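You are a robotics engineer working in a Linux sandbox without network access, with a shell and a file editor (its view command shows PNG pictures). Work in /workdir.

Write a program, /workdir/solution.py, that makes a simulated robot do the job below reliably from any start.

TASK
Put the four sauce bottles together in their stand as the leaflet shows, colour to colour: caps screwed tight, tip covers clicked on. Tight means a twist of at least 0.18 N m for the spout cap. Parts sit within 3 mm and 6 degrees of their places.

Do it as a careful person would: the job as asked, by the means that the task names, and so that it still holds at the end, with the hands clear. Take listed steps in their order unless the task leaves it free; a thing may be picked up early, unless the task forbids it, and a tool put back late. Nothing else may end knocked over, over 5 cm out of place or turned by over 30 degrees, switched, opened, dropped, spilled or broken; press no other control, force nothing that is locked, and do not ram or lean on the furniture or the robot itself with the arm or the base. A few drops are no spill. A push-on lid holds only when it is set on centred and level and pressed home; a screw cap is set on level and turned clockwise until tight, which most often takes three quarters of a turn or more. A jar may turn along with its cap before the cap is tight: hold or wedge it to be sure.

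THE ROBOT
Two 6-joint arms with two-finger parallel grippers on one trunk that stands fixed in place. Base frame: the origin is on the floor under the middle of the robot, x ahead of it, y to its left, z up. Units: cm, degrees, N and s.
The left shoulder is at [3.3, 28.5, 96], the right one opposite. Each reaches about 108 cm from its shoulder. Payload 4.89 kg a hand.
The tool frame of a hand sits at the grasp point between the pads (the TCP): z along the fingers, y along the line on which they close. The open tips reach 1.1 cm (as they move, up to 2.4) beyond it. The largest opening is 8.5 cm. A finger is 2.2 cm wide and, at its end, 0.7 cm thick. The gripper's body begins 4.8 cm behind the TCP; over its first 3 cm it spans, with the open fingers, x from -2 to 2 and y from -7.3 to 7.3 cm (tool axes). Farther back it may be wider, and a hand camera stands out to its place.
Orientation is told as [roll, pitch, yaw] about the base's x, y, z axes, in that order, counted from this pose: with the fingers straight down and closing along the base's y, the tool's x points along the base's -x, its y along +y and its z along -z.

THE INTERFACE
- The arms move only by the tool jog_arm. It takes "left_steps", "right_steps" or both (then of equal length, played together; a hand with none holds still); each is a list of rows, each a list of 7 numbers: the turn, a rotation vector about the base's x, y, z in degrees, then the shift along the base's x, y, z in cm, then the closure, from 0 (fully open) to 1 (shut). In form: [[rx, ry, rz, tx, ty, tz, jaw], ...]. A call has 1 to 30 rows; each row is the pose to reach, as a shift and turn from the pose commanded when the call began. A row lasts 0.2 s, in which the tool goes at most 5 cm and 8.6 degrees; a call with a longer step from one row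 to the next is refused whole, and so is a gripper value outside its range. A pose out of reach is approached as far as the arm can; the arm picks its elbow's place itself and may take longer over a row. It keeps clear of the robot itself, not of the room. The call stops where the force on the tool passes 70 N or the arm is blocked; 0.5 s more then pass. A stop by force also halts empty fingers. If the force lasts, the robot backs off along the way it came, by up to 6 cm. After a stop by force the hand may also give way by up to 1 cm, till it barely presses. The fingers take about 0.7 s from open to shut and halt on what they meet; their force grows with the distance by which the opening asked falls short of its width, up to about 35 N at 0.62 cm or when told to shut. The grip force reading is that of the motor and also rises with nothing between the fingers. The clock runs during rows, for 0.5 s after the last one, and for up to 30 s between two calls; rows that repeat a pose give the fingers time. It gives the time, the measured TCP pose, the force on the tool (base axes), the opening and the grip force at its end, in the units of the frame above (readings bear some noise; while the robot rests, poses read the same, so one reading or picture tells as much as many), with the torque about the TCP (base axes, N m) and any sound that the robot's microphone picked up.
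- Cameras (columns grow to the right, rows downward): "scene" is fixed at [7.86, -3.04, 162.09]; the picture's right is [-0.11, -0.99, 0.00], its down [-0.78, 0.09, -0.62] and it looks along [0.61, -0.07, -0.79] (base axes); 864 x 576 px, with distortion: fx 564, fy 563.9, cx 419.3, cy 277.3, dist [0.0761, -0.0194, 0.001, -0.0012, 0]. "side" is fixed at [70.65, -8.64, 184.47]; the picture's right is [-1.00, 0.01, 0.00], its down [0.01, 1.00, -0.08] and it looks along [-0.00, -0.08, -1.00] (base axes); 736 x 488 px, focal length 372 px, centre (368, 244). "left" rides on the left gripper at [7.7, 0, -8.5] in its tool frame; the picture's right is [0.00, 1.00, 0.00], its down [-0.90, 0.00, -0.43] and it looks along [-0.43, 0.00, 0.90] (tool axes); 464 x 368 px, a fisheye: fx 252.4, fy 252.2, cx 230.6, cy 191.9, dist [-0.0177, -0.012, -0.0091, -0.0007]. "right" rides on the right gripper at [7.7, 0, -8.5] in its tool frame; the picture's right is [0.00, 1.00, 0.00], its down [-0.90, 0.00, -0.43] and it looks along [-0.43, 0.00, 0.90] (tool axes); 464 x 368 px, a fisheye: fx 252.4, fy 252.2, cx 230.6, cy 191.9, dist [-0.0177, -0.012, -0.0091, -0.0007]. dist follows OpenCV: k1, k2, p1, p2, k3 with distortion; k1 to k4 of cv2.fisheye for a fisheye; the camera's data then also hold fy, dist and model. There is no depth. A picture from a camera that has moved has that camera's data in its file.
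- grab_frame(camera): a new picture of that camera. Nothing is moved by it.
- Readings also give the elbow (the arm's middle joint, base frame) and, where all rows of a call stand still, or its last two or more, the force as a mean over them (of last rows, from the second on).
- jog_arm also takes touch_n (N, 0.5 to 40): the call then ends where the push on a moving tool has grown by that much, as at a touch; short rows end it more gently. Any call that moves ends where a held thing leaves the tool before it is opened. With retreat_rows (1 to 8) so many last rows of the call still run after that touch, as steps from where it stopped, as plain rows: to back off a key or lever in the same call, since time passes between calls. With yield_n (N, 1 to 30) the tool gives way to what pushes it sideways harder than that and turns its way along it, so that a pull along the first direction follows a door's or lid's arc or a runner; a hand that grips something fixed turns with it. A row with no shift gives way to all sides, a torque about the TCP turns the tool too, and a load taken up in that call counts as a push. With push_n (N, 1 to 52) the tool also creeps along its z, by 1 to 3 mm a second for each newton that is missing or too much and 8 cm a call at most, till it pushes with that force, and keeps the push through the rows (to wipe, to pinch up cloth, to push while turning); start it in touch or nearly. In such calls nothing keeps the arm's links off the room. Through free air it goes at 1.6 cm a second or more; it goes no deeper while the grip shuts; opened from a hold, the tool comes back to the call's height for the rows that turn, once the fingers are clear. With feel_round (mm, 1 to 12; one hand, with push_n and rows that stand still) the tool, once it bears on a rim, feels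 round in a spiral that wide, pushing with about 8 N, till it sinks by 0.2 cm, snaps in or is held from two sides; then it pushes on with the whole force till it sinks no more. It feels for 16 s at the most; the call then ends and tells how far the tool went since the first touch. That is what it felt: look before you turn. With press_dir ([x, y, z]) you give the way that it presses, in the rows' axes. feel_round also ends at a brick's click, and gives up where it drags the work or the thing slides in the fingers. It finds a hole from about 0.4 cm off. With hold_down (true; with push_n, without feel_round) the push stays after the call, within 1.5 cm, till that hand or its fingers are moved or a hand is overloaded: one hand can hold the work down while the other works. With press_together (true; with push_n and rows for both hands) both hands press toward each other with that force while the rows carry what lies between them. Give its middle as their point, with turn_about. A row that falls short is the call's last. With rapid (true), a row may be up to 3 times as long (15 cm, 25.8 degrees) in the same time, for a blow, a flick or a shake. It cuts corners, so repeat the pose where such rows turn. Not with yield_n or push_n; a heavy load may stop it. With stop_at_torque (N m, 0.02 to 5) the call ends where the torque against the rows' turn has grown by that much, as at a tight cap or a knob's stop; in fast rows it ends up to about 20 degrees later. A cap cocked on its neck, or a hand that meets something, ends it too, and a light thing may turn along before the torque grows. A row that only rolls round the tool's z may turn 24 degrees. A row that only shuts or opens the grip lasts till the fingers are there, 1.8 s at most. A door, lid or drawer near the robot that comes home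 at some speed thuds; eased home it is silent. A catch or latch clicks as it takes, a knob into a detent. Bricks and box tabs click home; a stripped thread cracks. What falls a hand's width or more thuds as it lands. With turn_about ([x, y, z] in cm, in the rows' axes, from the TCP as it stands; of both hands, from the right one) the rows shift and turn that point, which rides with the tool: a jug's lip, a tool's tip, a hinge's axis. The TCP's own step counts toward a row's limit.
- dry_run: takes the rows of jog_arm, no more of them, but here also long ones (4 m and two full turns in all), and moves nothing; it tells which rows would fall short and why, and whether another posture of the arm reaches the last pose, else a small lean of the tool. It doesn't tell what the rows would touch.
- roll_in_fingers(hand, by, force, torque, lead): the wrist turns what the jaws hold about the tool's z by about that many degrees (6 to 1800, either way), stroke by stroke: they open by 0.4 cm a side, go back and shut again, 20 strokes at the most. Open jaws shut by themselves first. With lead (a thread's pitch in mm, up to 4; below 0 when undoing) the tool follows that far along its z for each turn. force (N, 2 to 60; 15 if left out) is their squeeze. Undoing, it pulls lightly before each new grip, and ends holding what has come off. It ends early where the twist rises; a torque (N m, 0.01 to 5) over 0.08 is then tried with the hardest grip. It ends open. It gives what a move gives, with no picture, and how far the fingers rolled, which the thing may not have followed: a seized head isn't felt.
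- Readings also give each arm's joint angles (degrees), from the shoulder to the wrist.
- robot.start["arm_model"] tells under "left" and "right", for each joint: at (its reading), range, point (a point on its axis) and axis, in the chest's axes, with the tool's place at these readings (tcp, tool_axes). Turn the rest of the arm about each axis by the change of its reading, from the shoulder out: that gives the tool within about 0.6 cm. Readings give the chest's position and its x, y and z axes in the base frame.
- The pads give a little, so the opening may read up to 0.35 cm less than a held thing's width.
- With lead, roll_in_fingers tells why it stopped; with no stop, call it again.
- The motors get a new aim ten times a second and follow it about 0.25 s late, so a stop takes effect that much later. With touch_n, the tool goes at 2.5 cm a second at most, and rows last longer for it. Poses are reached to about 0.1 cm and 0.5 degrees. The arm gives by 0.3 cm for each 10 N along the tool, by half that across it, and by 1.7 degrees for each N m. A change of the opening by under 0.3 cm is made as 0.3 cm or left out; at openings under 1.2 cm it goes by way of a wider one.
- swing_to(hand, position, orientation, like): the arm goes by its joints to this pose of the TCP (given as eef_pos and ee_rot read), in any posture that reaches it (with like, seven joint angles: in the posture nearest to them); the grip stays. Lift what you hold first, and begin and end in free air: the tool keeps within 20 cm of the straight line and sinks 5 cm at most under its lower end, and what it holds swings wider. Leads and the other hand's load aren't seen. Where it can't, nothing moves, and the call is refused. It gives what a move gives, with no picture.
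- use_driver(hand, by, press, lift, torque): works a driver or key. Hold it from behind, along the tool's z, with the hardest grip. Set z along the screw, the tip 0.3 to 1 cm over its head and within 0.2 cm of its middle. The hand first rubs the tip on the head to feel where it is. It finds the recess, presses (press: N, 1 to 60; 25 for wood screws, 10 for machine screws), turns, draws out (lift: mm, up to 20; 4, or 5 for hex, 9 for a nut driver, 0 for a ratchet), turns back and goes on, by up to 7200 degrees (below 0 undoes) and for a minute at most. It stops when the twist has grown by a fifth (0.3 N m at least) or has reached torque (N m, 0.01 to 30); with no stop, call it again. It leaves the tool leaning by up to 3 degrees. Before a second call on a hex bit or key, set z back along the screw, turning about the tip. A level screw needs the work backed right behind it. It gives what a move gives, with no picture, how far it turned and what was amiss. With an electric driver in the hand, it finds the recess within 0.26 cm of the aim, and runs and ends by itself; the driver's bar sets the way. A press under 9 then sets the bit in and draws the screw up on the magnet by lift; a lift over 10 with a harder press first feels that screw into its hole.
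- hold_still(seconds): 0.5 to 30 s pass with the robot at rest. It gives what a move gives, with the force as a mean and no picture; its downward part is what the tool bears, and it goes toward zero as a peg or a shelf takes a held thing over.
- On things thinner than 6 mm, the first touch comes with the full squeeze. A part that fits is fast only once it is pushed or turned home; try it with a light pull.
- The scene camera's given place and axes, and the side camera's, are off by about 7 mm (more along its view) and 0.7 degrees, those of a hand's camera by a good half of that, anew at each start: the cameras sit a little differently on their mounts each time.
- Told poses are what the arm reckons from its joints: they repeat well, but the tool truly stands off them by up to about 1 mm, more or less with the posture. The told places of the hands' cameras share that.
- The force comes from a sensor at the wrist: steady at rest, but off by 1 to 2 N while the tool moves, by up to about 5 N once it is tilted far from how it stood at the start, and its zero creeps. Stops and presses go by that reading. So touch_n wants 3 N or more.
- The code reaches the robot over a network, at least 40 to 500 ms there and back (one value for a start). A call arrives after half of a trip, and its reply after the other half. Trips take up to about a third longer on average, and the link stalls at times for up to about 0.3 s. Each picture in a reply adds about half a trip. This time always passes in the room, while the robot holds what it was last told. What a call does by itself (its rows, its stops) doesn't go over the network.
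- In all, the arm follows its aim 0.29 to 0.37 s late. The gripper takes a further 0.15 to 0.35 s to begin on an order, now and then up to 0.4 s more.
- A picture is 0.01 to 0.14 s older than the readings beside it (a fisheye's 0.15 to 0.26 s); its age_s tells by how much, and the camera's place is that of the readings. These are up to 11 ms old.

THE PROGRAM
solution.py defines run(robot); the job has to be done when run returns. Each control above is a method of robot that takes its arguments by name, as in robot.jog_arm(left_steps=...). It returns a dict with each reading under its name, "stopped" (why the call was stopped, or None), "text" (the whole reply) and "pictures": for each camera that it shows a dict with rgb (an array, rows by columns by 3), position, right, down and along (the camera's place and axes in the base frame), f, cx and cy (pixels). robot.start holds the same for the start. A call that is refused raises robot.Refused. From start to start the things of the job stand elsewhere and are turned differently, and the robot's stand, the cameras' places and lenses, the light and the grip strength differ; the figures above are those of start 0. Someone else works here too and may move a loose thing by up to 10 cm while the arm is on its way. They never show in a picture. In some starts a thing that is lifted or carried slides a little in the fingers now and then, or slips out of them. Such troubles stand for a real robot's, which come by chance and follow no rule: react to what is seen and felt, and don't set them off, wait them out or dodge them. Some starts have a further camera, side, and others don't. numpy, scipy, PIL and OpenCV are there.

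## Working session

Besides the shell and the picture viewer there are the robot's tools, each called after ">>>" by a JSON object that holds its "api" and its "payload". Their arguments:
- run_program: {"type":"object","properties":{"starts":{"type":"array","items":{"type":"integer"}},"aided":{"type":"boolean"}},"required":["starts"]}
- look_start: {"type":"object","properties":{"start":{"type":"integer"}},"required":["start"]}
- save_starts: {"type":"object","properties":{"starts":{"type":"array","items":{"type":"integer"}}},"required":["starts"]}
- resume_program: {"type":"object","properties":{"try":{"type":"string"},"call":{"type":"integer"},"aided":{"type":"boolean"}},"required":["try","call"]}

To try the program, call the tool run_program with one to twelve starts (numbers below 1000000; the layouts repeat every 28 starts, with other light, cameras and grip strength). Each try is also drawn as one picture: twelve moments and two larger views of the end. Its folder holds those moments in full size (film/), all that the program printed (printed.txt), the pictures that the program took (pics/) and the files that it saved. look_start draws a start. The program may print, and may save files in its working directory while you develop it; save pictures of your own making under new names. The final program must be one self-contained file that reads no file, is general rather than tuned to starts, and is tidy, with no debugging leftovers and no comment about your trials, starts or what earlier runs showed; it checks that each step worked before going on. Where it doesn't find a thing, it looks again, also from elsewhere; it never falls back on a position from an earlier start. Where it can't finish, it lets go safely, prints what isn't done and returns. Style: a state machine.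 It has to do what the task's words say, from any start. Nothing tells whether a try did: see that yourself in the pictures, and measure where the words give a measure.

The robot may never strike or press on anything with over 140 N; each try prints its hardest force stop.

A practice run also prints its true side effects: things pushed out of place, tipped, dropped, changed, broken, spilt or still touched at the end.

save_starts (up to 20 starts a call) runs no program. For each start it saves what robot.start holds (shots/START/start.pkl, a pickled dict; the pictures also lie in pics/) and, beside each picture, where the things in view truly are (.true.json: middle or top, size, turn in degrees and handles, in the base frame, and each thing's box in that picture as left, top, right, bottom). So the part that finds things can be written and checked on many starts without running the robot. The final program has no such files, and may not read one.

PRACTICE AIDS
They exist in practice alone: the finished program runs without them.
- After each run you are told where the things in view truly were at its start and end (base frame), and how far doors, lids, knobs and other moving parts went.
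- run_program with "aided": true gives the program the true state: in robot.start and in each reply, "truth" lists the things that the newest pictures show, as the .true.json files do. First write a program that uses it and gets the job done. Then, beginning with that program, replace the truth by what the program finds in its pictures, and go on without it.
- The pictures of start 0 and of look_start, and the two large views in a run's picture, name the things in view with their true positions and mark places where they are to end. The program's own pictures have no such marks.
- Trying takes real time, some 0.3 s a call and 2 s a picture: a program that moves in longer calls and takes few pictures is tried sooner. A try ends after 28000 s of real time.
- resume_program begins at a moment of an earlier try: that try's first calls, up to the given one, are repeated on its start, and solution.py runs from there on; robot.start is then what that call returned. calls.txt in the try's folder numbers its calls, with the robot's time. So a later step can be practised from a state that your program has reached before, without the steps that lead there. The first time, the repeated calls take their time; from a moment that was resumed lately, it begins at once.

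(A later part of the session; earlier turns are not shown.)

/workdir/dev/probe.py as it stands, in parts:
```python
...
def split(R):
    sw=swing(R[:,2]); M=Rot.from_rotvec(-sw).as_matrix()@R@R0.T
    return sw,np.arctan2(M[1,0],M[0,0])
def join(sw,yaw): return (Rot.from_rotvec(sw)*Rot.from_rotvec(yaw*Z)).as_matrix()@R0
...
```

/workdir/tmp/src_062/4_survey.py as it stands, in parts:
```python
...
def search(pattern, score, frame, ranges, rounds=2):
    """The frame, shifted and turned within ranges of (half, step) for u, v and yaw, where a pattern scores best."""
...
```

```bash
cd /workdir/dev; cat > hs2.py <<'F'
import glob,re,collections,numpy as np
for f in sorted(glob.glob('/workdir/runs/*/trace.txt')):
    L=open(f).read().split('\n'); seq=[]
    for i,l in enumerate(L):
        if ' set_on ' in l and 'touch_n' in l and ' -2.25 ' in l:
            P=lambda s: np.array(eval(re.search(r'-> (\[[^\]]*\])',s).group(1)))
            F=lambda s: np.array(eval(re.search(r' F (\[[^\]]*\])',s).group(1)))
            if not seq: p0=P(L[i-1])-[0,0,1.9]; n0=l.split()[0]
            seq.append(f'{np.round(P(l)-p0,2)} {F(l)[2]-F(L[i-1])[2]:.1f}')
        elif seq and ' set_on ' not in l:
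            if len(seq)>1:
                print(f,n0,l.split()[1]); print('\n'.join('     '+s for s in seq))
                for m in L[i:i+7]: print('   >',m[:210])
            seq=[]
F
./py hs2.py
```

```text
/workdir/runs/042_start63/trace.txt 334 run_down
     [0.02 0.03 1.12] 1.0
     [ 0.23 -0.04  1.48] 0.4
     [-0.02  0.14  1.42] 1.9
     [-0.07 -0.19  1.28] -0.2
     [0.07 0.07 1.45] 0.2
     [-0.12 -0.07  1.03] -0.6
   > 351 run_down r 13 [  -0.   -0. -180.    0.    0.    0.    1.] {'turn_about': array([-0.02,  0.05, -0.  ]), 'push_n': 12} -> [67.48, -0.37, 88.26] [0.3, 0.4, -135.7] F [1.7, -0.3, 12.8] T [-0.04, -0.13, 0.01] w 
   > 352 run_down r 3 [0.   0.   0.   0.   0.   0.   0.37] {} -> [67.48, -0.38, 88.29] [0.3, 0.4, -135.8] F [-0.3, -0.4, -0.3] T [0.06, -0.06, -0.01] w 5.36   t 700.8
   > 353 run_down r 2 [0.   0.   0.   0.   0.   0.7  0.37] {} -> [67.36, -0.35, 88.29] [0.3, 0.4, -135.8] F [-0.2, -0.4, -0.4] T [0.07, -0.04, -0.01] w 5.36   t 702.0
   > 354 run_down r 20 [  0.     0.   310.     0.     0.     0.     0.37] {'turn_about': array([ 0.02, -0.06, -0.  ])} -> [67.41, -0.39, 88.32] [0.2, 0.0, 174.5] F [-0.3, -0.1, -0.3] T [0.01, -0.09, -0.03] w 5.36   
   > 355 run_down r 2 [ 0.2  -0.02 -0.   -0.03 -0.02 -0.53  0.37] {} -> [67.33, -0.37, 87.81] [0.2, 0.0, 174.5] F [0.0, -0.2, -0.2] T [0.03, -0.02, -0.01] w 5.36   t 707.9
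   > 356 run_down r 3 [0. 0. 0. 0. 0. 0. 1.] {} -> [67.33, -0.37, 87.83] [0.2, 0.0, 174.5] F [-0.2, -0.1, 0.0] T [0.03, -0.06, 0.0] w 4.5   t 710.3
   > 357 run_down r 20 [  -0.   -0. -310.    0.    0.    0.    1.] {'turn_about': array([ 0.05, -0.04, -0.  ]), 'push_n': 12} -> [67.35, -0.49, 87.58] [0.3, 0.2, -135.6] F [-0.8, -1.4, 11.1] T [-0.03, -0.06, -0.01] 
/workdir/runs/042_start63/trace.txt 406 run_down
     [0.03 0.01 1.19] -0.1
     [0.12 0.05 1.43] 2.4
     [-0.07  0.07  1.08] -0.4
   > 413 run_down r 13 [  -0.   -0. -190.    0.    0.    0.    1.] {'turn_about': array([-0.07,  0.06, -0.  ]), 'push_n': 12} -> [72.54, -5.25, 88.26] [0.4, 0.4, -145.8] F [0.6, -2.3, 10.6] T [-0.12, -0.17, -0.01] w
   > 414 run_down r 3 [0.   0.   0.   0.   0.   0.   0.37] {} -> [72.55, -5.25, 88.29] [0.4, 0.4, -146.0] F [-0.2, -0.1, -0.2] T [0.01, -0.05, -0.04] w 5.39   t 841.1
   > 415 run_down r 2 [0.   0.   0.   0.   0.   0.7  0.37] {} -> [72.45, -5.22, 88.29] [0.4, 0.4, -146.0] F [-0.2, 0.0, -0.4] T [0.03, -0.04, -0.03] w 5.39   t 842.2
   > 416 run_down r 20 [  0.     0.   310.     0.     0.     0.     0.37] {'turn_about': array([ 0.08, -0.14, -0.  ])} -> [72.58, -5.2, 88.31] [0.2, 0.3, 164.3] F [-0.3, -0.4, -0.5] T [0.07, -0.07, -0.02] w 5.39   t
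   > 417 run_down r 2 [ 0.27  0.23 -0.   -0.05 -0.16 -0.52  0.37] {} -> [72.54, -5.33, 87.82] [0.2, -0.2, 164.3] F [-0.3, -0.5, 0.1] T [0.07, -0.06, -0.02] w 5.39   t 848.2
   > 418 run_down r 3 [0. 0. 0. 0. 0. 0. 1.] {} -> [72.54, -5.33, 87.83] [0.2, -0.2, 164.3] F [0.0, -0.4, -0.2] T [0.06, -0.02, -0.02] w 4.5   t 850.5
   > 419 run_down r 20 [  -0.   -0. -310.    0.    0.    0.    1.] {'turn_about': array([-0.01, -0.03, -0.  ]), 'push_n': 12} -> [72.54, -5.32, 87.55] [0.2, 0.0, -145.7] F [-0.4, -1.1, 13.0] T [0.02, 0.04, 0.01] w 4
/workdir/runs/042_start64/trace.txt 310 run_down
     [0.01 0.   1.13] 0.6
     [0.07 0.   1.37] 2.6
     [-0.04  0.14  1.4 ] 1.8
     [-0.15 -0.09  0.87] 1.0
   > 320 run_down r 13 [  -0.   -0. -180.    0.    0.    0.    1.] {'turn_about': array([-0.07,  0.03, -0.  ]), 'push_n': 12} -> [60.68, 3.17, 88.28] [0.4, 1.1, -130.0] F [2.6, 1.3, 10.5] T [0.34, -0.05, -0.01] w 4.
   > 321 run_down r 3 [0.   0.   0.   0.   0.   0.   0.37] {} -> [60.68, 3.18, 88.3] [0.4, 1.1, -130.0] F [0.2, -1.0, -0.4] T [0.16, 0.01, -0.02] w 5.4   t 741.5
   > 322 run_down r 2 [0.   0.   0.   0.   0.   0.7  0.37] {} -> [60.59, 3.08, 88.33] [0.1, 0.7, -130.0] F [0.4, -1.0, -0.4] T [0.18, 0.05, -0.01] w 5.4   t 742.9
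   > 323 run_down r 20 [  0.     0.   310.     0.     0.     0.     0.37] {'turn_about': array([ 0.02,  0.01, -0.  ])} -> [60.57, 3.1, 88.38] [0.4, 0.6, 179.8] F [1.2, -0.8, 0.1] T [0.13, 0.17, -0.04] w 5.4   t 747.
   > 324 run_down r 2 [ 0.4   0.6   0.    0.04 -0.01 -0.59  0.37] {} -> [60.56, 3.1, 87.73] [0.0, 0.0, 179.8] F [0.3, -1.1, -0.6] T [0.18, 0.02, -0.01] w 5.4   t 749.2
   > 325 run_down r 2 [ 0.    0.   -0.    0.05 -0.01  0.06  0.37] {} -> [60.67, 3.1, 87.84] [0.0, 0.0, 179.8] F [0.2, -0.9, -0.7] T [0.15, 0.01, -0.01] w 5.4   t 750.6
   > 326 run_down r 3 [0. 0. 0. 0. 0. 0. 1.] {} -> [60.66, 3.1, 87.85] [0.0, 0.0, 179.8] F [0.2, -0.9, -0.8] T [0.13, 0.01, -0.01] w 4.48   t 752.8
/workdir/runs/042_start64/trace.txt 397 run_down
     [-0.05 -0.04  1.31] 1.7
     [ 0.16 -0.05  1.42] 1.4
     [-0.15  0.11  1.43] 1.4
     [-0.12 -0.24  0.88] 1.2
   > 407 run_down r 13 [  -0.   -0. -190.    0.    0.    0.    1.] {'turn_about': array([-0.1 ,  0.02, -0.  ]), 'push_n': 12} -> [65.94, -1.42, 88.37] [0.9, 1.7, -139.9] F [3.3, 0.8, 11.8] T [0.34, 0.06, -0.01] w 4.
   > 408 run_down r 3 [0.   0.   0.   0.   0.   0.   0.37] {} -> [65.93, -1.42, 88.39] [0.9, 1.8, -139.9] F [0.8, -1.2, -0.5] T [0.19, 0.12, -0.02] w 5.4   t 948.7
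   > 409 run_down r 2 [0.   0.   0.   0.   0.   0.7  0.37] {} -> [65.88, -1.55, 88.39] [0.6, 1.4, -139.9] F [0.1, -1.0, -0.5] T [0.16, 0.02, -0.04] w 5.4   t 950.1
   > 410 run_down r 20 [  0.     0.   310.     0.     0.     0.     0.37] {'turn_about': array([ 0.1 , -0.04, -0.  ])} -> [65.91, -1.52, 88.37] [0.9, 1.0, 170.0] F [1.0, 0.3, -0.8] T [-0.05, 0.11, -0.06] w 5.4   t 9
   > 411 run_down r 2 [ 1.06  0.83 -0.    0.07 -0.07 -0.58  0.37] {} -> [66.02, -1.59, 87.84] [0.1, 0.2, 169.9] F [0.4, -0.5, -0.6] T [0.09, 0.06, -0.04] w 5.4   t 956.4
   > 412 run_down r 3 [0. 0. 0. 0. 0. 0. 1.] {} -> [66.02, -1.58, 87.86] [0.1, 0.2, 169.9] F [0.4, -0.7, -0.6] T [0.12, 0.04, -0.03] w 4.48   t 958.6
   > 413 run_down r 20 [  -0.   -0. -310.    0.    0.    0.    1.] {'turn_about': array([-0.04, -0.01, -0.  ]), 'push_n': 12} -> [66.09, -1.5, 87.48] [0.1, 0.9, -139.7] F [1.0, -1.3, 12.3] T [0.11, -0.06, -0.01] w 4
/workdir/runs/042_start64/trace.txt 508 run_down
     [ 0.   -0.01  1.17] 0.2
     [ 0.15 -0.07  1.5 ] 1.6
     [0.   0.08 1.43] 2.4
     [-0.07 -0.18  1.56] 1.4
     [0.06 0.09 1.47] 1.5
     [-0.14 -0.06  0.99] 1.2
   > 524 run_down r 14 [  -0.   -0. -200.    0.    0.    0.    1.] {'turn_about': array([-0.12,  0.03, -0.  ]), 'push_n': 12} -> [76.83, -10.59, 88.33] [0.5, 1.4, -150.0] F [3.7, 0.3, 12.1] T [0.04, -0.04, -0.01] w 
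   > 525 run_down r 3 [0.   0.   0.   0.   0.   0.   0.37] {} -> [76.82, -10.59, 88.35] [0.5, 1.4, -150.0] F [0.4, -0.5, -0.6] T [0.09, 0.02, -0.02] w 5.36   t 1229.3
   > 526 run_down r 2 [0.   0.   0.   0.   0.   0.7  0.37] {} -> [76.69, -10.62, 88.33] [0.4, 1.0, -150.0] F [0.2, -0.4, -1.3] T [0.08, -0.01, -0.02] w 5.36   t 1230.6
   > 527 run_down r 20 [  0.     0.   310.     0.     0.     0.     0.37] {'turn_about': array([ 0.15, -0.09, -0.  ])} -> [76.84, -10.58, 88.37] [0.4, 0.9, 159.8] F [0.8, 0.0, -1.2] T [0.0, 0.1, -0.05] w 5.36   t 12
   > 528 run_down r 2 [ 0.69  0.71  0.   -0.   -0.13 -0.58  0.37] {} -> [76.86, -10.68, 87.76] [-0.2, -0.1, 159.8] F [0.8, -0.5, -1.2] T [0.09, 0.14, -0.04] w 5.36   t 1237.0
   > 529 run_down r 3 [0. 0. 0. 0. 0. 0. 1.] {} -> [76.86, -10.68, 87.79] [-0.2, 0.0, 159.8] F [0.7, -0.3, -0.9] T [0.05, 0.12, -0.04] w 4.48   t 1239.1
   > 530 run_down r 20 [  -0.   -0. -310.    0.    0.    0.    1.] {'turn_about': array([-0.02, -0.03, -0.  ]), 'push_n': 12} -> [76.9, -10.65, 87.51] [0.2, 0.0, -150.2] F [-0.1, -2.0, 12.0] T [0.07, -0.03, -0.04] w
/workdir/runs/042_start65/trace.txt 298 run_down
     [0.01 0.04 1.11] 0.6
     [0.12 0.05 1.45] 2.1
     [-0.12  0.18  1.42] 1.2
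     [-0.16 -0.06  1.31] 0.1
     [0.01 0.16 1.52] 0.4
     [-0.19  0.06  0.88] 1.1
   > 315 run_down r 13 [  -0.   -0. -180.    0.    0.    0.    1.] {'turn_about': array([-0.04,  0.  , -0.  ]), 'push_n': 12} -> [64.61, 8.41, 88.24] [0.0, 0.4, -133.9] F [-0.4, -0.1, 12.1] T [-0.11, 0.13, -0.01] w 
   > 316 run_down r 3 [0.   0.   0.   0.   0.   0.   0.37] {} -> [64.59, 8.41, 88.25] [0.0, 0.4, -133.9] F [0.3, 0.7, 0.4] T [-0.09, 0.05, -0.02] w 5.37   t 667.8
   > 317 run_down r 2 [0.   0.   0.   0.   0.   0.7  0.37] {} -> [64.52, 8.34, 88.37] [0.0, 0.4, -133.9] F [0.0, 0.4, 0.0] T [-0.07, 0.03, -0.04] w 5.37   t 669.0
   > 318 run_down r 20 [  0.     0.   310.     0.     0.     0.     0.37] {'turn_about': array([ 0.09,  0.06, -0.  ])} -> [64.54, 8.47, 88.4] [-0.1, 0.3, 175.9] F [0.1, 0.2, 0.1] T [-0.02, 0.01, -0.04] w 5.37   t 67
   > 319 run_down r 2 [-0.08  0.31  0.    0.07 -0.07 -0.61  0.37] {} -> [64.58, 8.39, 87.79] [-0.1, 0.3, 175.9] F [-0.2, 0.8, 0.1] T [-0.13, -0.03, -0.04] w 5.37   t 675.0
   > 320 run_down r 3 [0. 0. 0. 0. 0. 0. 1.] {} -> [64.59, 8.42, 87.82] [0.0, -0.2, 175.9] F [0.0, 0.7, -0.1] T [-0.11, 0.03, -0.03] w 4.47   t 677.0
   > 321 run_down r 20 [  -0.   -0. -310.    0.    0.    0.    1.] {'turn_about': array([ 0.02, -0.02, -0.  ]), 'push_n': 12} -> [64.6, 8.36, 87.55] [0.2, 0.0, -133.7] F [-0.3, 0.5, 12.1] T [-0.08, 0.1, -0.01] w 4.4
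/workdir/runs/042_start65/trace.txt 425 run_down
     [-0.04 -0.02  1.27] -0.1
     [ 0.08 -0.03  1.42] 2.5
     [-0.17  0.08  1.29] -0.2
     [-0.13 -0.18  1.12] 0.8
     [0.   0.09 1.45] 1.8
     [-0.29 -0.02  0.92] 1.7
   > 442 run_down r 13 [  -0.   -0. -180.    0.    0.    0.    1.] {'turn_about': array([-0.06,  0.02, -0.  ]), 'push_n': 12} -> [74.79, -1.51, 88.28] [0.4, 0.2, -134.3] F [-0.3, 1.3, 11.0] T [-0.04, 0.07, -0.01] w 
   > 443 run_down r 3 [0.   0.   0.   0.   0.   0.   0.37] {} -> [74.8, -1.52, 88.3] [0.4, 0.2, -134.4] F [-0.2, 0.4, -0.2] T [-0.09, -0.04, -0.04] w 5.4   t 931.0
   > 444 run_down r 2 [0.   0.   0.   0.   0.   0.7  0.37] {} -> [74.8, -1.52, 88.3] [0.4, 0.2, -134.4] F [-0.1, 0.5, 0.0] T [-0.1, 0.0, -0.03] w 5.4   t 932.1
   > 445 run_down r 20 [  0.     0.   310.     0.     0.     0.     0.37] {'turn_about': array([-0.03, -0.02, -0.  ])} -> [74.67, -1.52, 88.36] [0.7, 0.1, 175.8] F [0.1, 0.6, 0.3] T [-0.11, 0.0, -0.03] w 5.4   t 937
   > 446 run_down r 2 [ 0.71  0.05 -0.    0.1  -0.02 -0.57  0.37] {} -> [74.86, -1.52, 87.76] [-0.1, 0.0, 175.8] F [-0.3, 0.5, 0.4] T [-0.09, -0.05, -0.02] w 5.4   t 938.2
   > 447 run_down r 2 [-0.1   0.01 -0.   -0.09 -0.02  0.03  0.37] {} -> [74.76, -1.6, 87.76] [-0.1, 0.1, 175.8] F [-0.1, 0.6, 0.1] T [-0.1, 0.0, -0.02] w 5.4   t 939.4
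   > 448 run_down r 3 [0. 0. 0. 0. 0. 0. 1.] {} -> [74.76, -1.59, 87.76] [-0.1, 0.1, 175.8] F [-0.2, 0.8, 0.2] T [-0.13, -0.01, -0.01] w 4.44   t 941.4
/workdir/runs/042_start65/trace.txt 501 run_down
     [-0.01 -0.02  1.06] 0.2
     [ 0.2  -0.1   1.34] 1.6
     [-0.07  0.17  1.3 ] 0.0
     [-0.09 -0.16  1.44] 1.6
     [0.06 0.1  1.25] -0.4
     [-0.18 -0.06  0.87] 1.6
   > 518 run_down r 13 [  -0.   -0. -190.    0.    0.    0.    1.] {'turn_about': array([-0.07, -0.  , -0.  ]), 'push_n': 12} -> [79.91, -6.44, 88.27] [0.2, 0.4, -144.0] F [-0.7, 0.3, 11.7] T [0.07, -0.05, 0.0] w 4.
   > 519 run_down r 3 [0.   0.   0.   0.   0.   0.   0.37] {} -> [79.91, -6.43, 88.29] [0.2, 0.4, -144.1] F [-0.2, 0.3, -0.5] T [-0.05, -0.05, -0.04] w 5.4   t 1084.5
   > 520 run_down r 2 [0.   0.   0.   0.   0.   0.7  0.37] {} -> [79.84, -6.49, 88.27] [0.2, 0.4, -144.1] F [-0.2, -0.1, -0.3] T [0.03, -0.04, -0.04] w 5.4   t 1085.7
   > 521 run_down r 20 [  0.     0.   310.     0.     0.     0.     0.37] {'turn_about': array([ 0.07, -0.02, -0.  ])} -> [79.9, -6.42, 88.32] [0.6, 0.3, 166.2] F [-0.5, 0.6, -0.5] T [-0.11, -0.07, -0.02] w 5.4   t 
   > 522 run_down r 2 [ 0.65  0.15  0.    0.01 -0.09 -0.53  0.37] {} -> [79.9, -6.51, 87.79] [-0.1, 0.1, 166.1] F [-0.2, 0.3, -0.2] T [-0.08, -0.04, -0.02] w 5.37   t 1091.7
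   > 523 run_down r 3 [0. 0. 0. 0. 0. 0. 1.] {} -> [79.91, -6.5, 87.79] [-0.1, 0.2, 166.1] F [-0.2, 0.3, 0.0] T [-0.07, -0.03, -0.02] w 4.44   t 1094.2
   > 524 run_down r 20 [  -0.   -0. -310.    0.    0.    0.    1.] {'turn_about': array([ 0.  , -0.01, -0.  ]), 'push_n': 12} -> [79.96, -6.54, 87.48] [0.3, 0.2, -143.9] F [1.4, 0.0, 10.8] T [-0.16, -0.21, 0.0] w 4.
/workdir/runs/048_start74/trace.txt 583 run_down
     [0.01 0.   1.13] 0.1
     [0.21 0.07 1.47] 1.0
     [-0.02  0.11  1.27] 0.1
     [-0.08 -0.13  0.92] 1.6
   > 594 run_down r 13 [  -0.   -0. -190.    0.    0.    0.    1.] {'turn_about': array([ 0.06,  0.06, -0.  ]), 'push_n': 12} -> [77.4, -6.83, 88.32] [-0.2, -0.3, -145.6] F [-1.0, -0.1, 12.1] T [0.15, 0.09, 0.03] w 
   > 595 run_down r 3 [0.   0.   0.   0.   0.   0.   0.37] {} -> [77.4, -6.82, 88.34] [-0.2, -0.4, -145.6] F [-0.2, -1.0, -0.3] T [0.16, 0.0, 0.01] w 5.39   t 1350.1
   > 596 run_down r 2 [0.   0.   0.   0.   0.   0.7  0.37] {} -> [77.28, -6.88, 88.34] [-0.2, -0.4, -145.6] F [-0.3, -0.6, -0.1] T [0.1, -0.01, 0.0] w 5.39   t 1351.3
   > 597 run_down r 20 [  0.     0.   310.     0.     0.     0.     0.37] {'turn_about': array([-0.03, -0.03, -0.  ])} -> [77.33, -6.89, 88.35] [0.1, -0.6, 164.4] F [-0.1, -0.7, 0.0] T [0.09, 0.02, -0.01] w 5.39   t
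   > 598 run_down r 2 [-0.07 -0.6  -0.   -0.08 -0.02 -0.56  0.37] {} -> [77.24, -6.88, 87.77] [0.1, -0.1, 164.4] F [-0.2, -0.7, -0.1] T [0.1, -0.01, 0.0] w 5.39   t 1357.4
   > 599 run_down r 3 [0. 0. 0. 0. 0. 0. 1.] {} -> [77.23, -6.89, 87.79] [0.0, -0.1, 164.4] F [-0.2, -0.4, -0.2] T [0.06, -0.01, 0.01] w 4.47   t 1360.1
   > 600 run_down r 20 [  -0.   -0. -310.    0.    0.    0.    1.] {'turn_about': array([ 0.02, -0.02, -0.  ]), 'push_n': 12} -> [77.3, -6.93, 87.49] [0.1, 0.1, -145.7] F [-1.4, -1.4, 12.8] T [0.06, 0.11, 0.01] w 4.
/workdir/runs/048_start74/trace.txt 675 run_down
     [ 0.07 -0.02  1.2 ] 0.3
     [0.15 0.04 1.45] 0.8
     [0.   0.03 1.44] 1.7
     [ 0.   -0.12  0.93] 0.7
   > 687 run_down r 13 [  -0.   -0. -190.    0.    0.    0.    1.] {'turn_about': array([ 0.02,  0.02, -0.  ]), 'push_n': 12} -> [82.32, -11.82, 88.27] [0.4, -0.3, -145.6] F [-1.2, -0.9, 12.7] T [0.15, 0.07, 0.02] w
   > 688 run_down r 3 [0.   0.   0.   0.   0.   0.   0.37] {} -> [82.32, -11.82, 88.29] [0.4, -0.4, -145.7] F [-0.9, -0.9, -0.2] T [0.16, -0.1, 0.0] w 5.39   t 1569.2
   > 689 run_down r 2 [0.   0.   0.   0.   0.   0.7  0.37] {} -> [82.22, -11.87, 88.28] [0.4, -0.3, -145.7] F [-0.7, -0.7, 0.0] T [0.12, -0.08, 0.0] w 5.39   t 1570.4
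   > 690 run_down r 20 [  0.     0.   310.     0.     0.     0.     0.37] {'turn_about': array([ 0.02,  0.01, -0.  ])} -> [82.2, -11.83, 88.32] [0.2, -0.5, 164.1] F [-0.2, -0.7, -0.5] T [0.12, -0.01, -0.01] w 5.39  
   > 691 run_down r 2 [ 0.06 -0.54  0.    0.04 -0.03 -0.53  0.37] {} -> [82.31, -11.85, 87.82] [0.2, 0.0, 164.1] F [-0.5, -0.8, -0.1] T [0.12, -0.05, 0.0] w 5.39   t 1576.5
   > 692 run_down r 3 [0. 0. 0. 0. 0. 0. 1.] {} -> [82.31, -11.85, 87.79] [0.1, 0.0, 164.1] F [-0.6, -0.9, -0.5] T [0.15, -0.04, 0.01] w 4.44   t 1578.6
   > 693 run_down r 20 [  -0.   -0. -310.    0.    0.    0.    1.] {'turn_about': array([-0.07, -0.01, -0.  ]), 'push_n': 12} -> [82.26, -11.86, 87.53] [0.2, 0.0, -145.7] F [-1.1, -1.5, 12.0] T [0.09, -0.02, 0.0] w 
/workdir/runs/049_start61/trace.txt 349 run_down
     [0.01 0.02 1.12] 0.3
     [ 0.14 -0.06  1.4 ] 1.0
     [-0.04  0.14  1.42] 1.6
     [-0.11 -0.13  0.92] 1.0
   > 359 run_down r 13 [  -0.   -0. -190.    0.    0.    0.    1.] {'turn_about': array([ 0.11,  0.05, -0.  ]), 'push_n': 12} -> [73.8, -8.03, 88.25] [0.0, 1.0, -145.4] F [-0.1, 1.0, 12.3] T [0.24, 0.21, 0.01] w 4.4
   > 360 run_down r 3 [0.   0.   0.   0.   0.   0.   0.37] {} -> [73.8, -8.03, 88.27] [0.0, 1.0, -145.5] F [0.5, -0.3, 0.5] T [0.06, 0.07, 0.01] w 5.43   t 819.1
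   > 361 run_down r 2 [0.   0.   0.   0.   0.   0.7  0.37] {} -> [73.69, -8.13, 88.36] [0.0, 1.0, -145.5] F [0.5, 0.2, -0.3] T [-0.02, 0.06, -0.01] w 5.43   t 820.5
   > 362 run_down r 20 [  0.     0.   310.     0.     0.     0.     0.37] {'turn_about': array([-0.02, -0.04, -0.  ])} -> [73.75, -8.27, 88.4] [0.2, 0.8, 164.8] F [0.5, -0.6, -0.9] T [0.09, 0.06, -0.01] w 5.43   t 8
   > 363 run_down r 2 [ 0.4   0.72 -0.   -0.08  0.1  -0.61  0.37] {} -> [73.68, -8.15, 87.8] [0.3, 0.3, 164.8] F [1.0, -0.3, -0.2] T [0.07, 0.14, 0.0] w 5.43   t 827.0
   > 364 run_down r 3 [0. 0. 0. 0. 0. 0. 1.] {} -> [73.68, -8.14, 87.81] [0.1, 0.2, 164.8] F [0.3, -0.3, 0.1] T [0.05, 0.02, 0.0] w 4.49   t 829.2
   > 365 run_down r 20 [  -0.   -0. -310.    0.    0.    0.    1.] {'turn_about': array([-0.01, -0.03, -0.  ]), 'push_n': 12} -> [73.75, -8.05, 87.51] [0.2, 0.3, -145.2] F [0.5, -1.1, 10.9] T [0.0, 0.04, 0.02] w 4.4
/workdir/runs/049_start65/trace.txt 389 run_down
     [ 0.   -0.04  1.19] 0.4
     [0.22 0.03 1.44] 2.1
     [-0.08  0.1   1.16] 1.3
     [-0.07 -0.12  1.05] 0.0
   > 399 run_down r 13 [  -0.   -0. -180.    0.    0.    0.    1.] {'turn_about': array([ 0.04, -0.  , -0.  ]), 'push_n': 12} -> [64.8, 8.42, 88.21] [-0.3, 0.2, -134.0] F [-2.1, 1.6, 11.6] T [-0.16, 0.01, -0.02] w 4
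   > 400 run_down r 3 [0.   0.   0.   0.   0.   0.   0.37] {} -> [64.8, 8.42, 88.23] [-0.3, 0.2, -134.1] F [-0.4, 0.9, 0.1] T [-0.16, -0.07, -0.04] w 5.37   t 887.9
   > 401 run_down r 2 [0.   0.   0.   0.   0.   0.7  0.37] {} -> [64.72, 8.35, 88.27] [-0.3, 0.2, -134.1] F [-0.1, 0.5, 0.1] T [-0.11, -0.02, -0.03] w 5.37   t 889.1
   > 402 run_down r 20 [  0.     0.   310.     0.     0.     0.     0.37] {'turn_about': array([-0.01,  0.01, -0.  ])} -> [64.69, 8.38, 88.3] [-0.2, 0.2, 176.2] F [0.4, 0.5, 0.4] T [-0.1, 0.05, -0.03] w 5.37   t 893
   > 403 run_down r 2 [-0.19  0.21 -0.    0.02 -0.02 -0.51  0.37] {} -> [64.78, 8.3, 87.78] [0.2, -0.2, 176.2] F [-0.3, 0.6, 0.4] T [-0.11, -0.05, -0.03] w 5.37   t 895.1
   > 404 run_down r 2 [ 0.19 -0.21 -0.   -0.07  0.06  0.01  0.37] {} -> [64.68, 8.37, 87.75] [-0.2, 0.2, 176.2] F [-0.2, 0.9, 0.2] T [-0.17, -0.03, -0.02] w 5.37   t 896.3
   > 405 run_down r 3 [0. 0. 0. 0. 0. 0. 1.] {} -> [64.68, 8.37, 87.77] [-0.2, 0.2, 176.2] F [0.2, 0.8, 0.3] T [-0.15, 0.01, -0.04] w 4.47   t 898.8
/workdir/runs/049_start65/trace.txt 456 run_down
     [0.02 0.01 1.44] 1.7
     [ 0.15 -0.01  1.52] 2.2
     [-0.12  0.13  1.46] 1.8
     [-0.08 -0.14  1.35] -0.2
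     [0.11 0.15 1.52] 2.1
     [-0.2   0.01  0.97] 1.3
   > 476 run_down r 13 [  -0.   -0. -180.    0.    0.    0.    1.] {'turn_about': array([-0.  , -0.03, -0.  ]), 'push_n': 12} -> [69.74, 3.42, 88.31] [-0.2, 0.3, -134.0] F [-0.5, 0.5, 11.2] T [-0.15, 0.11, -0.04] w 
   > 477 run_down r 3 [0.   0.   0.   0.   0.   0.   0.37] {} -> [69.75, 3.42, 88.33] [-0.3, 0.2, -134.1] F [0.0, 0.5, 0.0] T [-0.09, 0.0, -0.06] w 5.43   t 1053.6
   > 478 run_down r 2 [0.   0.   0.   0.   0.   0.7  0.37] {} -> [69.79, 3.35, 88.47] [-0.3, 0.2, -134.1] F [-0.3, 0.6, -0.2] T [-0.09, -0.04, -0.06] w 5.43   t 1054.8
   > 479 run_down r 20 [  0.     0.   310.     0.     0.     0.     0.37] {'turn_about': array([-0.02,  0.05, -0.  ])} -> [69.69, 3.36, 88.42] [0.1, 0.3, 175.9] F [-0.5, 0.3, -0.2] T [-0.08, -0.08, -0.04] w 5.43   t
   > 480 run_down r 2 [ 0.12  0.29  0.    0.08  0.04 -0.63  0.37] {} -> [69.77, 3.4, 87.85] [0.1, 0.3, 175.9] F [-0.5, 0.4, 0.2] T [-0.09, -0.07, -0.04] w 5.43   t 1060.8
   > 481 run_down r 3 [0. 0. 0. 0. 0. 0. 1.] {} -> [69.76, 3.41, 87.85] [0.0, 0.2, 175.9] F [-0.2, 0.3, 0.2] T [-0.09, 0.0, -0.05] w 4.47   t 1063.2
   > 482 run_down r 20 [  -0.   -0. -310.    0.    0.    0.    1.] {'turn_about': array([ 0.01, -0.01, -0.  ]), 'push_n': 12} -> [69.82, 3.4, 87.55] [0.3, 0.4, -134.0] F [0.2, 0.6, 11.1] T [-0.06, 0.05, -0.04] w 4.4
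/workdir/runs/049_start65/trace.txt 531 run_down
     [0.03 0.01 1.31] -0.9
     [0.14 0.05 0.99] 1.1
   > 535 run_down r 13 [  -0.   -0. -190.    0.    0.    0.    1.] {'turn_about': array([ 0.05,  0.02, -0.  ]), 'push_n': 12} -> [75.21, -1.53, 88.26] [0.2, -0.2, -143.9] F [-4.1, 1.2, 12.5] T [0.03, 0.18, -0.01] w 
   > 536 run_down r 3 [0.   0.   0.   0.   0.   0.   0.37] {} -> [75.2, -1.54, 88.28] [0.1, -0.2, -143.9] F [-0.2, 0.4, 0.1] T [-0.07, -0.05, -0.03] w 5.37   t 1188.4
   > 537 run_down r 2 [0.   0.   0.   0.   0.   0.7  0.37] {} -> [75.27, -1.62, 88.36] [0.1, -0.2, -144.0] F [0.2, 0.3, -0.1] T [-0.07, 0.01, -0.03] w 5.37   t 1189.6
   > 538 run_down r 20 [  0.     0.   310.     0.     0.     0.     0.37] {'turn_about': array([-0.04,  0.06, -0.  ])} -> [75.25, -1.61, 88.37] [0.4, 0.1, 165.9] F [-0.2, 0.5, 0.4] T [-0.08, -0.05, -0.02] w 5.37   t
   > 539 run_down r 2 [ 0.41 -0.   -0.   -0.02  0.05 -0.58  0.37] {} -> [75.18, -1.52, 87.76] [0.1, -0.4, 165.9] F [-0.1, 0.2, 0.2] T [-0.06, -0.03, -0.02] w 5.37   t 1195.6
   > 540 run_down r 3 [0. 0. 0. 0. 0. 0. 1.] {} -> [75.18, -1.52, 87.77] [0.1, -0.4, 165.9] F [0.1, 0.1, 0.1] T [-0.05, 0.0, -0.02] w 4.44   t 1197.4
   > 541 run_down r 20 [  -0.   -0. -310.    0.    0.    0.    1.] {'turn_about': array([ 0.05, -0.04, -0.  ]), 'push_n': 12} -> [75.16, -1.5, 87.47] [-0.3, -0.3, -143.9] F [-3.1, 1.9, 11.3] T [-0.18, 0.27, 0.01] w 
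```

```bash
cd /workdir/dev; cat m.py | head -80; sed -n 45,260p src/2_parts*
```

```text
import sys,pickle,cv2,numpy as np,glob,os
sys.path.insert(0,'/workdir/dev'); import sol as S
np.set_printoptions(precision=2,suppress=True,linewidth=200)
def rundir(run): return sorted(glob.glob(f'/workdir/runs/{run}*'))[0]
def load(f):
    e=pickle.load(open(f,'rb'))
    if e['pic']['rgb'].ndim==1: e['pic']['rgb']=cv2.imdecode(e['pic']['rgb'],1)
    return e
def entries(run): return [load(f) for f in sorted(glob.glob(rundir(run)+'/log/[0-9]*.pkl'))]
def entry(run,n): return load(rundir(run)+f'/log/{n:04d}.pkl')
def pose(e):
    h=e['cam']; return S.Pose(np.array(e['read'][h+'_eef_pos']),S.Rotation.from_euler('xyz',e['read'][h+'_ee_rot'],degrees=True).as_matrix()@S.FINGERS_DOWN)
def view(e):
    l=S.Lens(e['pic'])
    if e['mount']:
        l.mount,l.white=e['mount'][:2]
        if len(e['mount'])>2: l.offset=e['mount'][2]
        else: l.offset=(pose(e).eye-e['pic']['position'])@S.told_axes(e['pic']); l.mount=l.mount+np.r_[0.07*S.CAMERA_AXES[0],0,0,0]
    return S.View(e['pic'],l,e['read'][e['cam']+'_opening'])
def save(ims,cols,name='a'):
    ims=list(ims); H=max(i.shape[0] for i in ims); W=max(i.shape[1] for i in ims)
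    ims=[np.pad(i,((0,H-i.shape[0]),(0,W-i.shape[1]),(0,0))) for i in ims]
    cols=min(cols,len(ims))
    while len(ims)%cols: ims.append(ims[0]*0)
    cv2.imwrite(f'/workdir/tmp/{name}.png',np.vstack([np.hstack(ims[r:r+cols]) for r in range(0,len(ims),cols)])[...,::-1])
def show(e,sc=1,parts=(),pts=None,centre=None,half=60,g=0.8):
    v=view(e); im=(255*(e['pic']['rgb']/255)**g).astype('u1'); o=np.zeros(2)
    if centre is not None:
        c=v.project(np.array(centre,float)).round().astype(int); c=np.clip(c,half,[464-half,368-half]); o=c-half; im=im[o[1]:o[1]+2*half,o[0]:o[0]+2*half]
    im=cv2.resize(im,None,fx=sc,fy=sc,interpolation=cv2.INTER_CUBIC)
    P=[]
    for p in parts:
        a,b=S.across(p.axis); t=np.radians(np.arange(0,360,10))[:,None]
        rings=[(r,h) for r,h in p.shape.outline if r>0] if p.kind!='seal' else [(1.8,.25),(2.3,.25)]
        P+=[p.point(h)+r*(a*np.cos(t)+b*np.sin(t)) for r,h in rings]
    if pts is not None: P.append(np.reshape(pts,(-1,3)))
    if P:
        for q in (v.project(np.vstack(P))-o+0.5)*sc-0.5: cv2.circle(im,tuple(int(round(x)) for x in q),0 if sc<2 else 1,(255,0,255),-1)
    cv2.putText(im,e['tag'],(5,14),0,0.45,(0,255,0),1); return im
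if __name__=='__main__':
    run=sys.argv[1]; sc=float(sys.argv[2]); cols=int(sys.argv[3]); ns=[int(x) for x in sys.argv[4:]]
    E=[entry(run,n) for n in ns] if ns else entries(run)
    save([show(e,sc) for e in E],cols)
import json, functools
def pure_pic(run,n):
    f=glob.glob(rundir(run)+f'/pics/{n:03d}_*.png')[0]; p=json.load(open(f[:-4]+'.json')); p['rgb']=cv2.imread(f)[...,::-1].copy(); p['cam']=f[:-4].split('_')[-1]
    R=S.told_axes(p)@S.CAMERA_AXES.T; p['pose']=S.Pose(np.array(p['position'])-R@(S.CAMERA_PLACE+([.08,.06,.07] if p['cam']=='right' else [0,.02,.04])),R); return p
@functools.lru_cache(None)
def pure_lens(run,cam):
    ns=[int(os.path.basename(f)[:3]) for f in sorted(glob.glob(rundir(run)+f'/pics/???_{cam}.png'))][1:5 if cam=='right' else 4]; P=[pure_pic(run,n) for n in ns]
    l=S.Lens(P[0]); l.calibrate(P,[p['pose'] for p in P]); return l
def pure_entry(run,n,opening,**more):
    p=pure_pic(run,n); h=p['cam']; l=pure_lens(run,h)
    return dict(tag=f'{run[-2:]} {n}',run=run,n=n,cam=h,pic=p,mount=(l.mount,l.white,l.offset),read={h+'_eef_pos':p['pose'].position,h+'_ee_rot':S.Rotation.from_matrix(p['pose'].rotation@S.FINGERS_DOWN).as_euler('xyz',degrees=True),h+'_opening':opening},**more)
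def pure_view(run,n,opening=6.0):
    p=pure_pic(run,n); return S.View(p,pure_lens(run,p['cam']),opening)
def pure_room(run):
    from collections import Counter
    ns=sorted(int(os.path.basename(f).split('_')[0]) for f in glob.glob(rundir(run)+'/pics/*.png'))[:12]; ns=[n for n in ns if n][:7]
    vs=[pure_view(run,n,8.53) for n in ns]; room=S.Room(); found=S.find_stand(vs)
    room.table,room.table_width=S.find_table(vs,found[0]); room.leaflet=S.find_leaflet(vs,room.table,room.table_width)
    room.trays=S.find_trays(vs,room); room.stand,room.order=found
    for kind in S.SEATS:
        for c,n in Counter(S.colour_of(kind,x) for x in S.SAUCES).items(): room.loose+=S.detect(vs,room,kind,c,n)
    room.ribs=[S.Frame(S.at_height(p.middle,72),room.table.yaw) for p in room.loose if p.kind=='seal']
    return room
SEATS = {"bottle": 0.0, "seal": 11.2, "valve": 12.35, "cap": 11.7, "cover": 16.3}  # bases over the cup's floor

TABLE_TOP, TABLE_DEPTH = 72.0, 76.0
TRAY_FLOOR, TRAY_RIM, RIB_TOP, RIB_HALF = 72.6, 73.5, 73.4, (1.4, 2.8)
RIM_INSET, RIM_HALF_WIDTH = 0.35, 0.5
STAND_HALF, CUP_FLOOR, CUP_RIM, CUP_RADIUS = (14.4, 5.0), 73.0, 76.8, 2.9
CUPS = np.array([[u, 0.7, 0.0] for u in (-10.65, -3.55, 3.55, 10.65)])
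GAPS = (CUPS[1:, 0] + CUPS[:-1, 0]) / 2
STAND_LABELS = np.array([[u, -4.16, 2.2] for u in (-10.59, -3.53, 3.53, 10.59)])
LABEL_HALF, LABEL_LEAN = (3.28, 1.0), 18.0
LEAFLET_WIDTH, LEAFLET_LENGTH, LEAFLET_LEAN, LEAFLET_FOOT = 42.0, 30.0, 25.0, 20.0


def colour_of(kind, sauce):
    return {"seal": "black", "valve": "blue"}.get(kind, sauce)


class Part:
    """A part with its middle and its axis, which points up once the part is in its place."""

    def __init__(self, kind, colour, middle, axis=UP):
        self.kind, self.colour, self.shape = kind, colour, SHAPES[kind]
        self.middle, self.axis = np.array(middle, float), unit(axis)

    def __str__(self):
        return f"{self.colour} {self.kind}"

    def moved(self, middle, axis=None):
        return Part(self.kind, self.colour, middle, self.axis if axis is None else axis)

    def carried(self, position, rotation):
        """The part that is given in a tool's frame, in the base frame."""
        return self.moved(position + rotation @ self.middle, rotation @ self.axis)

    def relative_to(self, position, rotation):
        return self.moved(rotation.T @ (self.middle - position), rotation.T @ self.axis)

    def point(self, height):
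        """The point on the axis at a height over the part's own base."""
        return self.middle + self.axis * (height - self.shape.height / 2)

    @property
    def top(self):
        return self.point(self.shape.height)

    @property
    def tilt(self):
        return angle_between(self.axis, UP)

    @property
    def lowest(self):
        radii, heights = self.shape.outline.T
        slope = sqrt(max(0.0, 1 - self.axis[2] ** 2))
        return self.point(0)[2] + (heights * self.axis[2] - radii * slope).min()

    def resting_on(self, floor):
        return self.moved(self.middle + UP * (floor - self.lowest))

    def distance(self, points):
        offset = points - self.point(0)
        height = offset @ self.axis
        return self.shape.distance(np.sqrt(np.maximum((offset ** 2).sum(-1) - height ** 2, 0)), height)

    def miss(self, origin, rays):
        """By how much each ray passes the part's coloured surface; below zero where it meets it."""
        if self.kind == "bottle":
            return self.miss_label(origin, rays)
        along = (rays @ (self.middle - origin))[:, None]
        for count, half in ((21, self.shape.size), (9, self.shape.size / 10)):
            along = along + np.linspace(-half, half, count)
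            distance = self.distance(origin + along[..., None] * rays[:, None])
            along = np.take_along_axis(along, distance.argmin(1)[:, None], 1)
        return distance.min(1)

    def miss_label(self, origin, rays):
        offset, rise = origin - self.point(np.mean(LABEL_BAND)), rays @ self.axis
        sideways = rays - rise[:, None] * self.axis
        slope = norm(sideways) + 1e-9
        nearest = -(sideways @ offset) / slope ** 2
        radius = norm(offset - (offset @ self.axis) * self.axis + nearest[:, None] * sideways)
        entry = nearest - np.sqrt(np.maximum(BOTTLE_RADIUS ** 2 - radius ** 2, 0.05)) / slope
        beyond = (np.abs(offset @ self.axis + entry * rise) - np.ptp(LABEL_BAND) / 2) * slope
        return np.maximum(radius - BOTTLE_RADIUS + 0.07, beyond)

    def circles(self, rings, count):
        """Points on circles round the axis, each circle given as (radius, height)."""
        first, second = across(self.axis)
        angles = np.linspace(0, 2 * np.pi, count, endpoint=False)[:, None]
        return np.array([self.point(h) + r * (first * np.cos(angles) + second * np.sin(angles)) for r, h in rings])

    def balls(self):
        """Points on the outline, as balls without a radius."""
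        rings = [(r, h) for r, h in self.shape.outline if r > 0]
        if self.kind == "bottle":
            rings += [(self.shape.radius, h) for h in (2.5, 5, 7.5)]
        return np.pad(self.circles(rings, 8).reshape(-1, 3), ((0, 0), (0, 1)))


class Room:
    """What is known of the table and of the things on it."""

    def __init__(self):
        self.table = None
        self.table_width = None
        self.stand = None
        self.order = None
        self.leaflet = None
        self.trays = []
        self.ribs = []
        self.loose = []
        self.fitted = {}
        self.failed_grasps = []

    @property
    def parts(self):
        return self.loose + list(self.fitted.values())

    def cup(self, colour):
        return at_height(self.stand.point(CUPS[self.order.index(colour)]), CUP_FLOOR)

    def seat(self, kind, sauce):
        """A part as it sits once it is fitted."""
        bottle = self.fitted.get(("bottle", sauce))
        foot = at_height(bottle.middle, CUP_FLOOR) if bottle else self.cup(sauce)
        return Part(kind, colour_of(kind, sauce), foot + UP * (SEATS[kind] + SHAPES[kind].height / 2))

    def over_cup(self, part, sauce, within=1.5):
        return bool(norm((part.middle - self.cup(sauce)) * FLAT) < within)

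    def stack(self, sauce):
        return [part for (_, name), part in self.fitted.items() if name == sauce]

    def move_stand(self, stand):
        """Take over a new place of the stand; what stands in it has gone along if it has really moved."""
        if self.stand and norm(stand.point(CUPS) - self.stand.point(CUPS)).max() > 0.25:
            for part in self.fitted.values():
                part.middle = stand.point(self.stand.local(part.middle))
        self.stand = stand

    def move_stack(self, sauce, point):
        for part in self.stack(sauce):
            part.middle = at_height(point, part.middle[2])

    def floor_under(self, points):
        on_tray = sum((np.abs(frame.local(points)[..., :2]) < half).all(-1) for frame, half in self.trays)
        on_stand = (np.abs(self.stand.local(points)[..., :2]) < STAND_HALF).all(-1)
        return TABLE_TOP + np.maximum((TRAY_FLOOR - TABLE_TOP) * (on_tray > 0), (CUP_FLOOR - TABLE_TOP) * on_stand)

    def inside_table(self, points):
        """How far points lie inside the table's outline."""
        half = np.array([self.table_width, TABLE_DEPTH]) / 2
        return -box_distance(self.table.local(points)[..., :2] - half, half)

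    def to_walls(self, points):
        local = self.table.local(points)
        return np.minimum(self.table_width - local[..., 0], TABLE_DEPTH - local[..., 1])

    def to_leaflet(self, points):
        u, v, z = np.moveaxis(self.leaflet.local(points), -1, 0)
        lean = radians(LEAFLET_LEAN)
        excess = np.stack([np.abs(u) - LEAFLET_WIDTH / 2, np.maximum(z * sin(lean) - v * cos(lean), v - LEAFLET_FOOT),
                           z - LEAFLET_LENGTH * cos(lean)], -1)
        return norm(np.maximum(excess, 0)) + np.minimum(excess.max(-1), 0)

    def to_stand(self, points):
        """The distance to the stand's plate, its strip of labels and its cups."""
        local = self.stand.local(points)
        to_axes = norm(local[..., None, :2] - CUPS[:, :2]).min(-1)
        return np.min([box_distance(local, [*STAND_HALF, CUP_FLOOR - TABLE_TOP]),
                       box_distance(local - [0, STAND_LABELS[0, 1], 0], [STAND_HALF[0], 0.55, 3.3]),
                       box_distance(np.stack([to_axes, local[..., 2]], -1), [CUP_RADIUS, CUP_RIM - TABLE_TOP])], 0)

    def to_ground(self, points):
        """The distance to the table top, the trays and their ribs."""
        height = points[..., 2]
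        nearest = height - TABLE_TOP
        for frame, half in self.trays:
            outside = box_distance(frame.local(points)[..., :2], half)
            for beside, top in ((outside, TRAY_FLOOR), (np.abs(outside + RIM_INSET) - RIM_HALF_WIDTH, TRAY_RIM)):
                over = height - top
                nearest = np.minimum(nearest, np.hypot(np.maximum(beside, 0), np.maximum(over, 0))
                                     + np.minimum(np.maximum(beside, over), 0))
        for frame in self.ribs:
            nearest = np.minimum(nearest, box_distance(frame.local(points), [*RIB_HALF, RIB_TOP - TABLE_TOP - 0.1]))
        return nearest

    def to_steps(self, points):
        """The level distance to the edges of the table and the stand, the trays' rims and the ribs."""
        nearest = [self.inside_table(points), np.abs(box_distance(self.stand.local(points)[..., :2], STAND_HALF))]
        nearest += [np.abs(box_distance(frame.local(points)[..., :2], half) + RIM_INSET) - RIM_HALF_WIDTH
                    for frame, half in self.trays]
        nearest += [box_distance(frame.local(points)[..., :2], RIB_HALF) for frame in self.ribs]
        return np.min(nearest, 0)

    def to_things(self, points, skip=()):
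        """The distance to walls, leaflet, stand and parts, less a margin for what is known only roughly."""
        nearest = np.minimum(np.minimum(self.to_walls(points), self.to_leaflet(points)) - 0.4, self.to_stand(points))
        for part in self.parts:
            near = norm(points - part.middle) < part.shape.size + 8
            if part not in skip and near.any():
                nearest[near] = np.minimum(nearest[near], part.distance(points[near]))
        return nearest

    def hides(self, eye, point, skip=()):
        """Whether the leaflet, the stand or a bottle with its parts is in the line of sight to a point."""
        small = [part for part in self.loose if part.kind != "bottle"]
        line = np.linspace(eye, point + unit(eye - point), 80)
        return bool((np.minimum(self.to_things(line, [*skip, *small]), 9)[self.to_walls(line) > 1] < 0.3).any())
```

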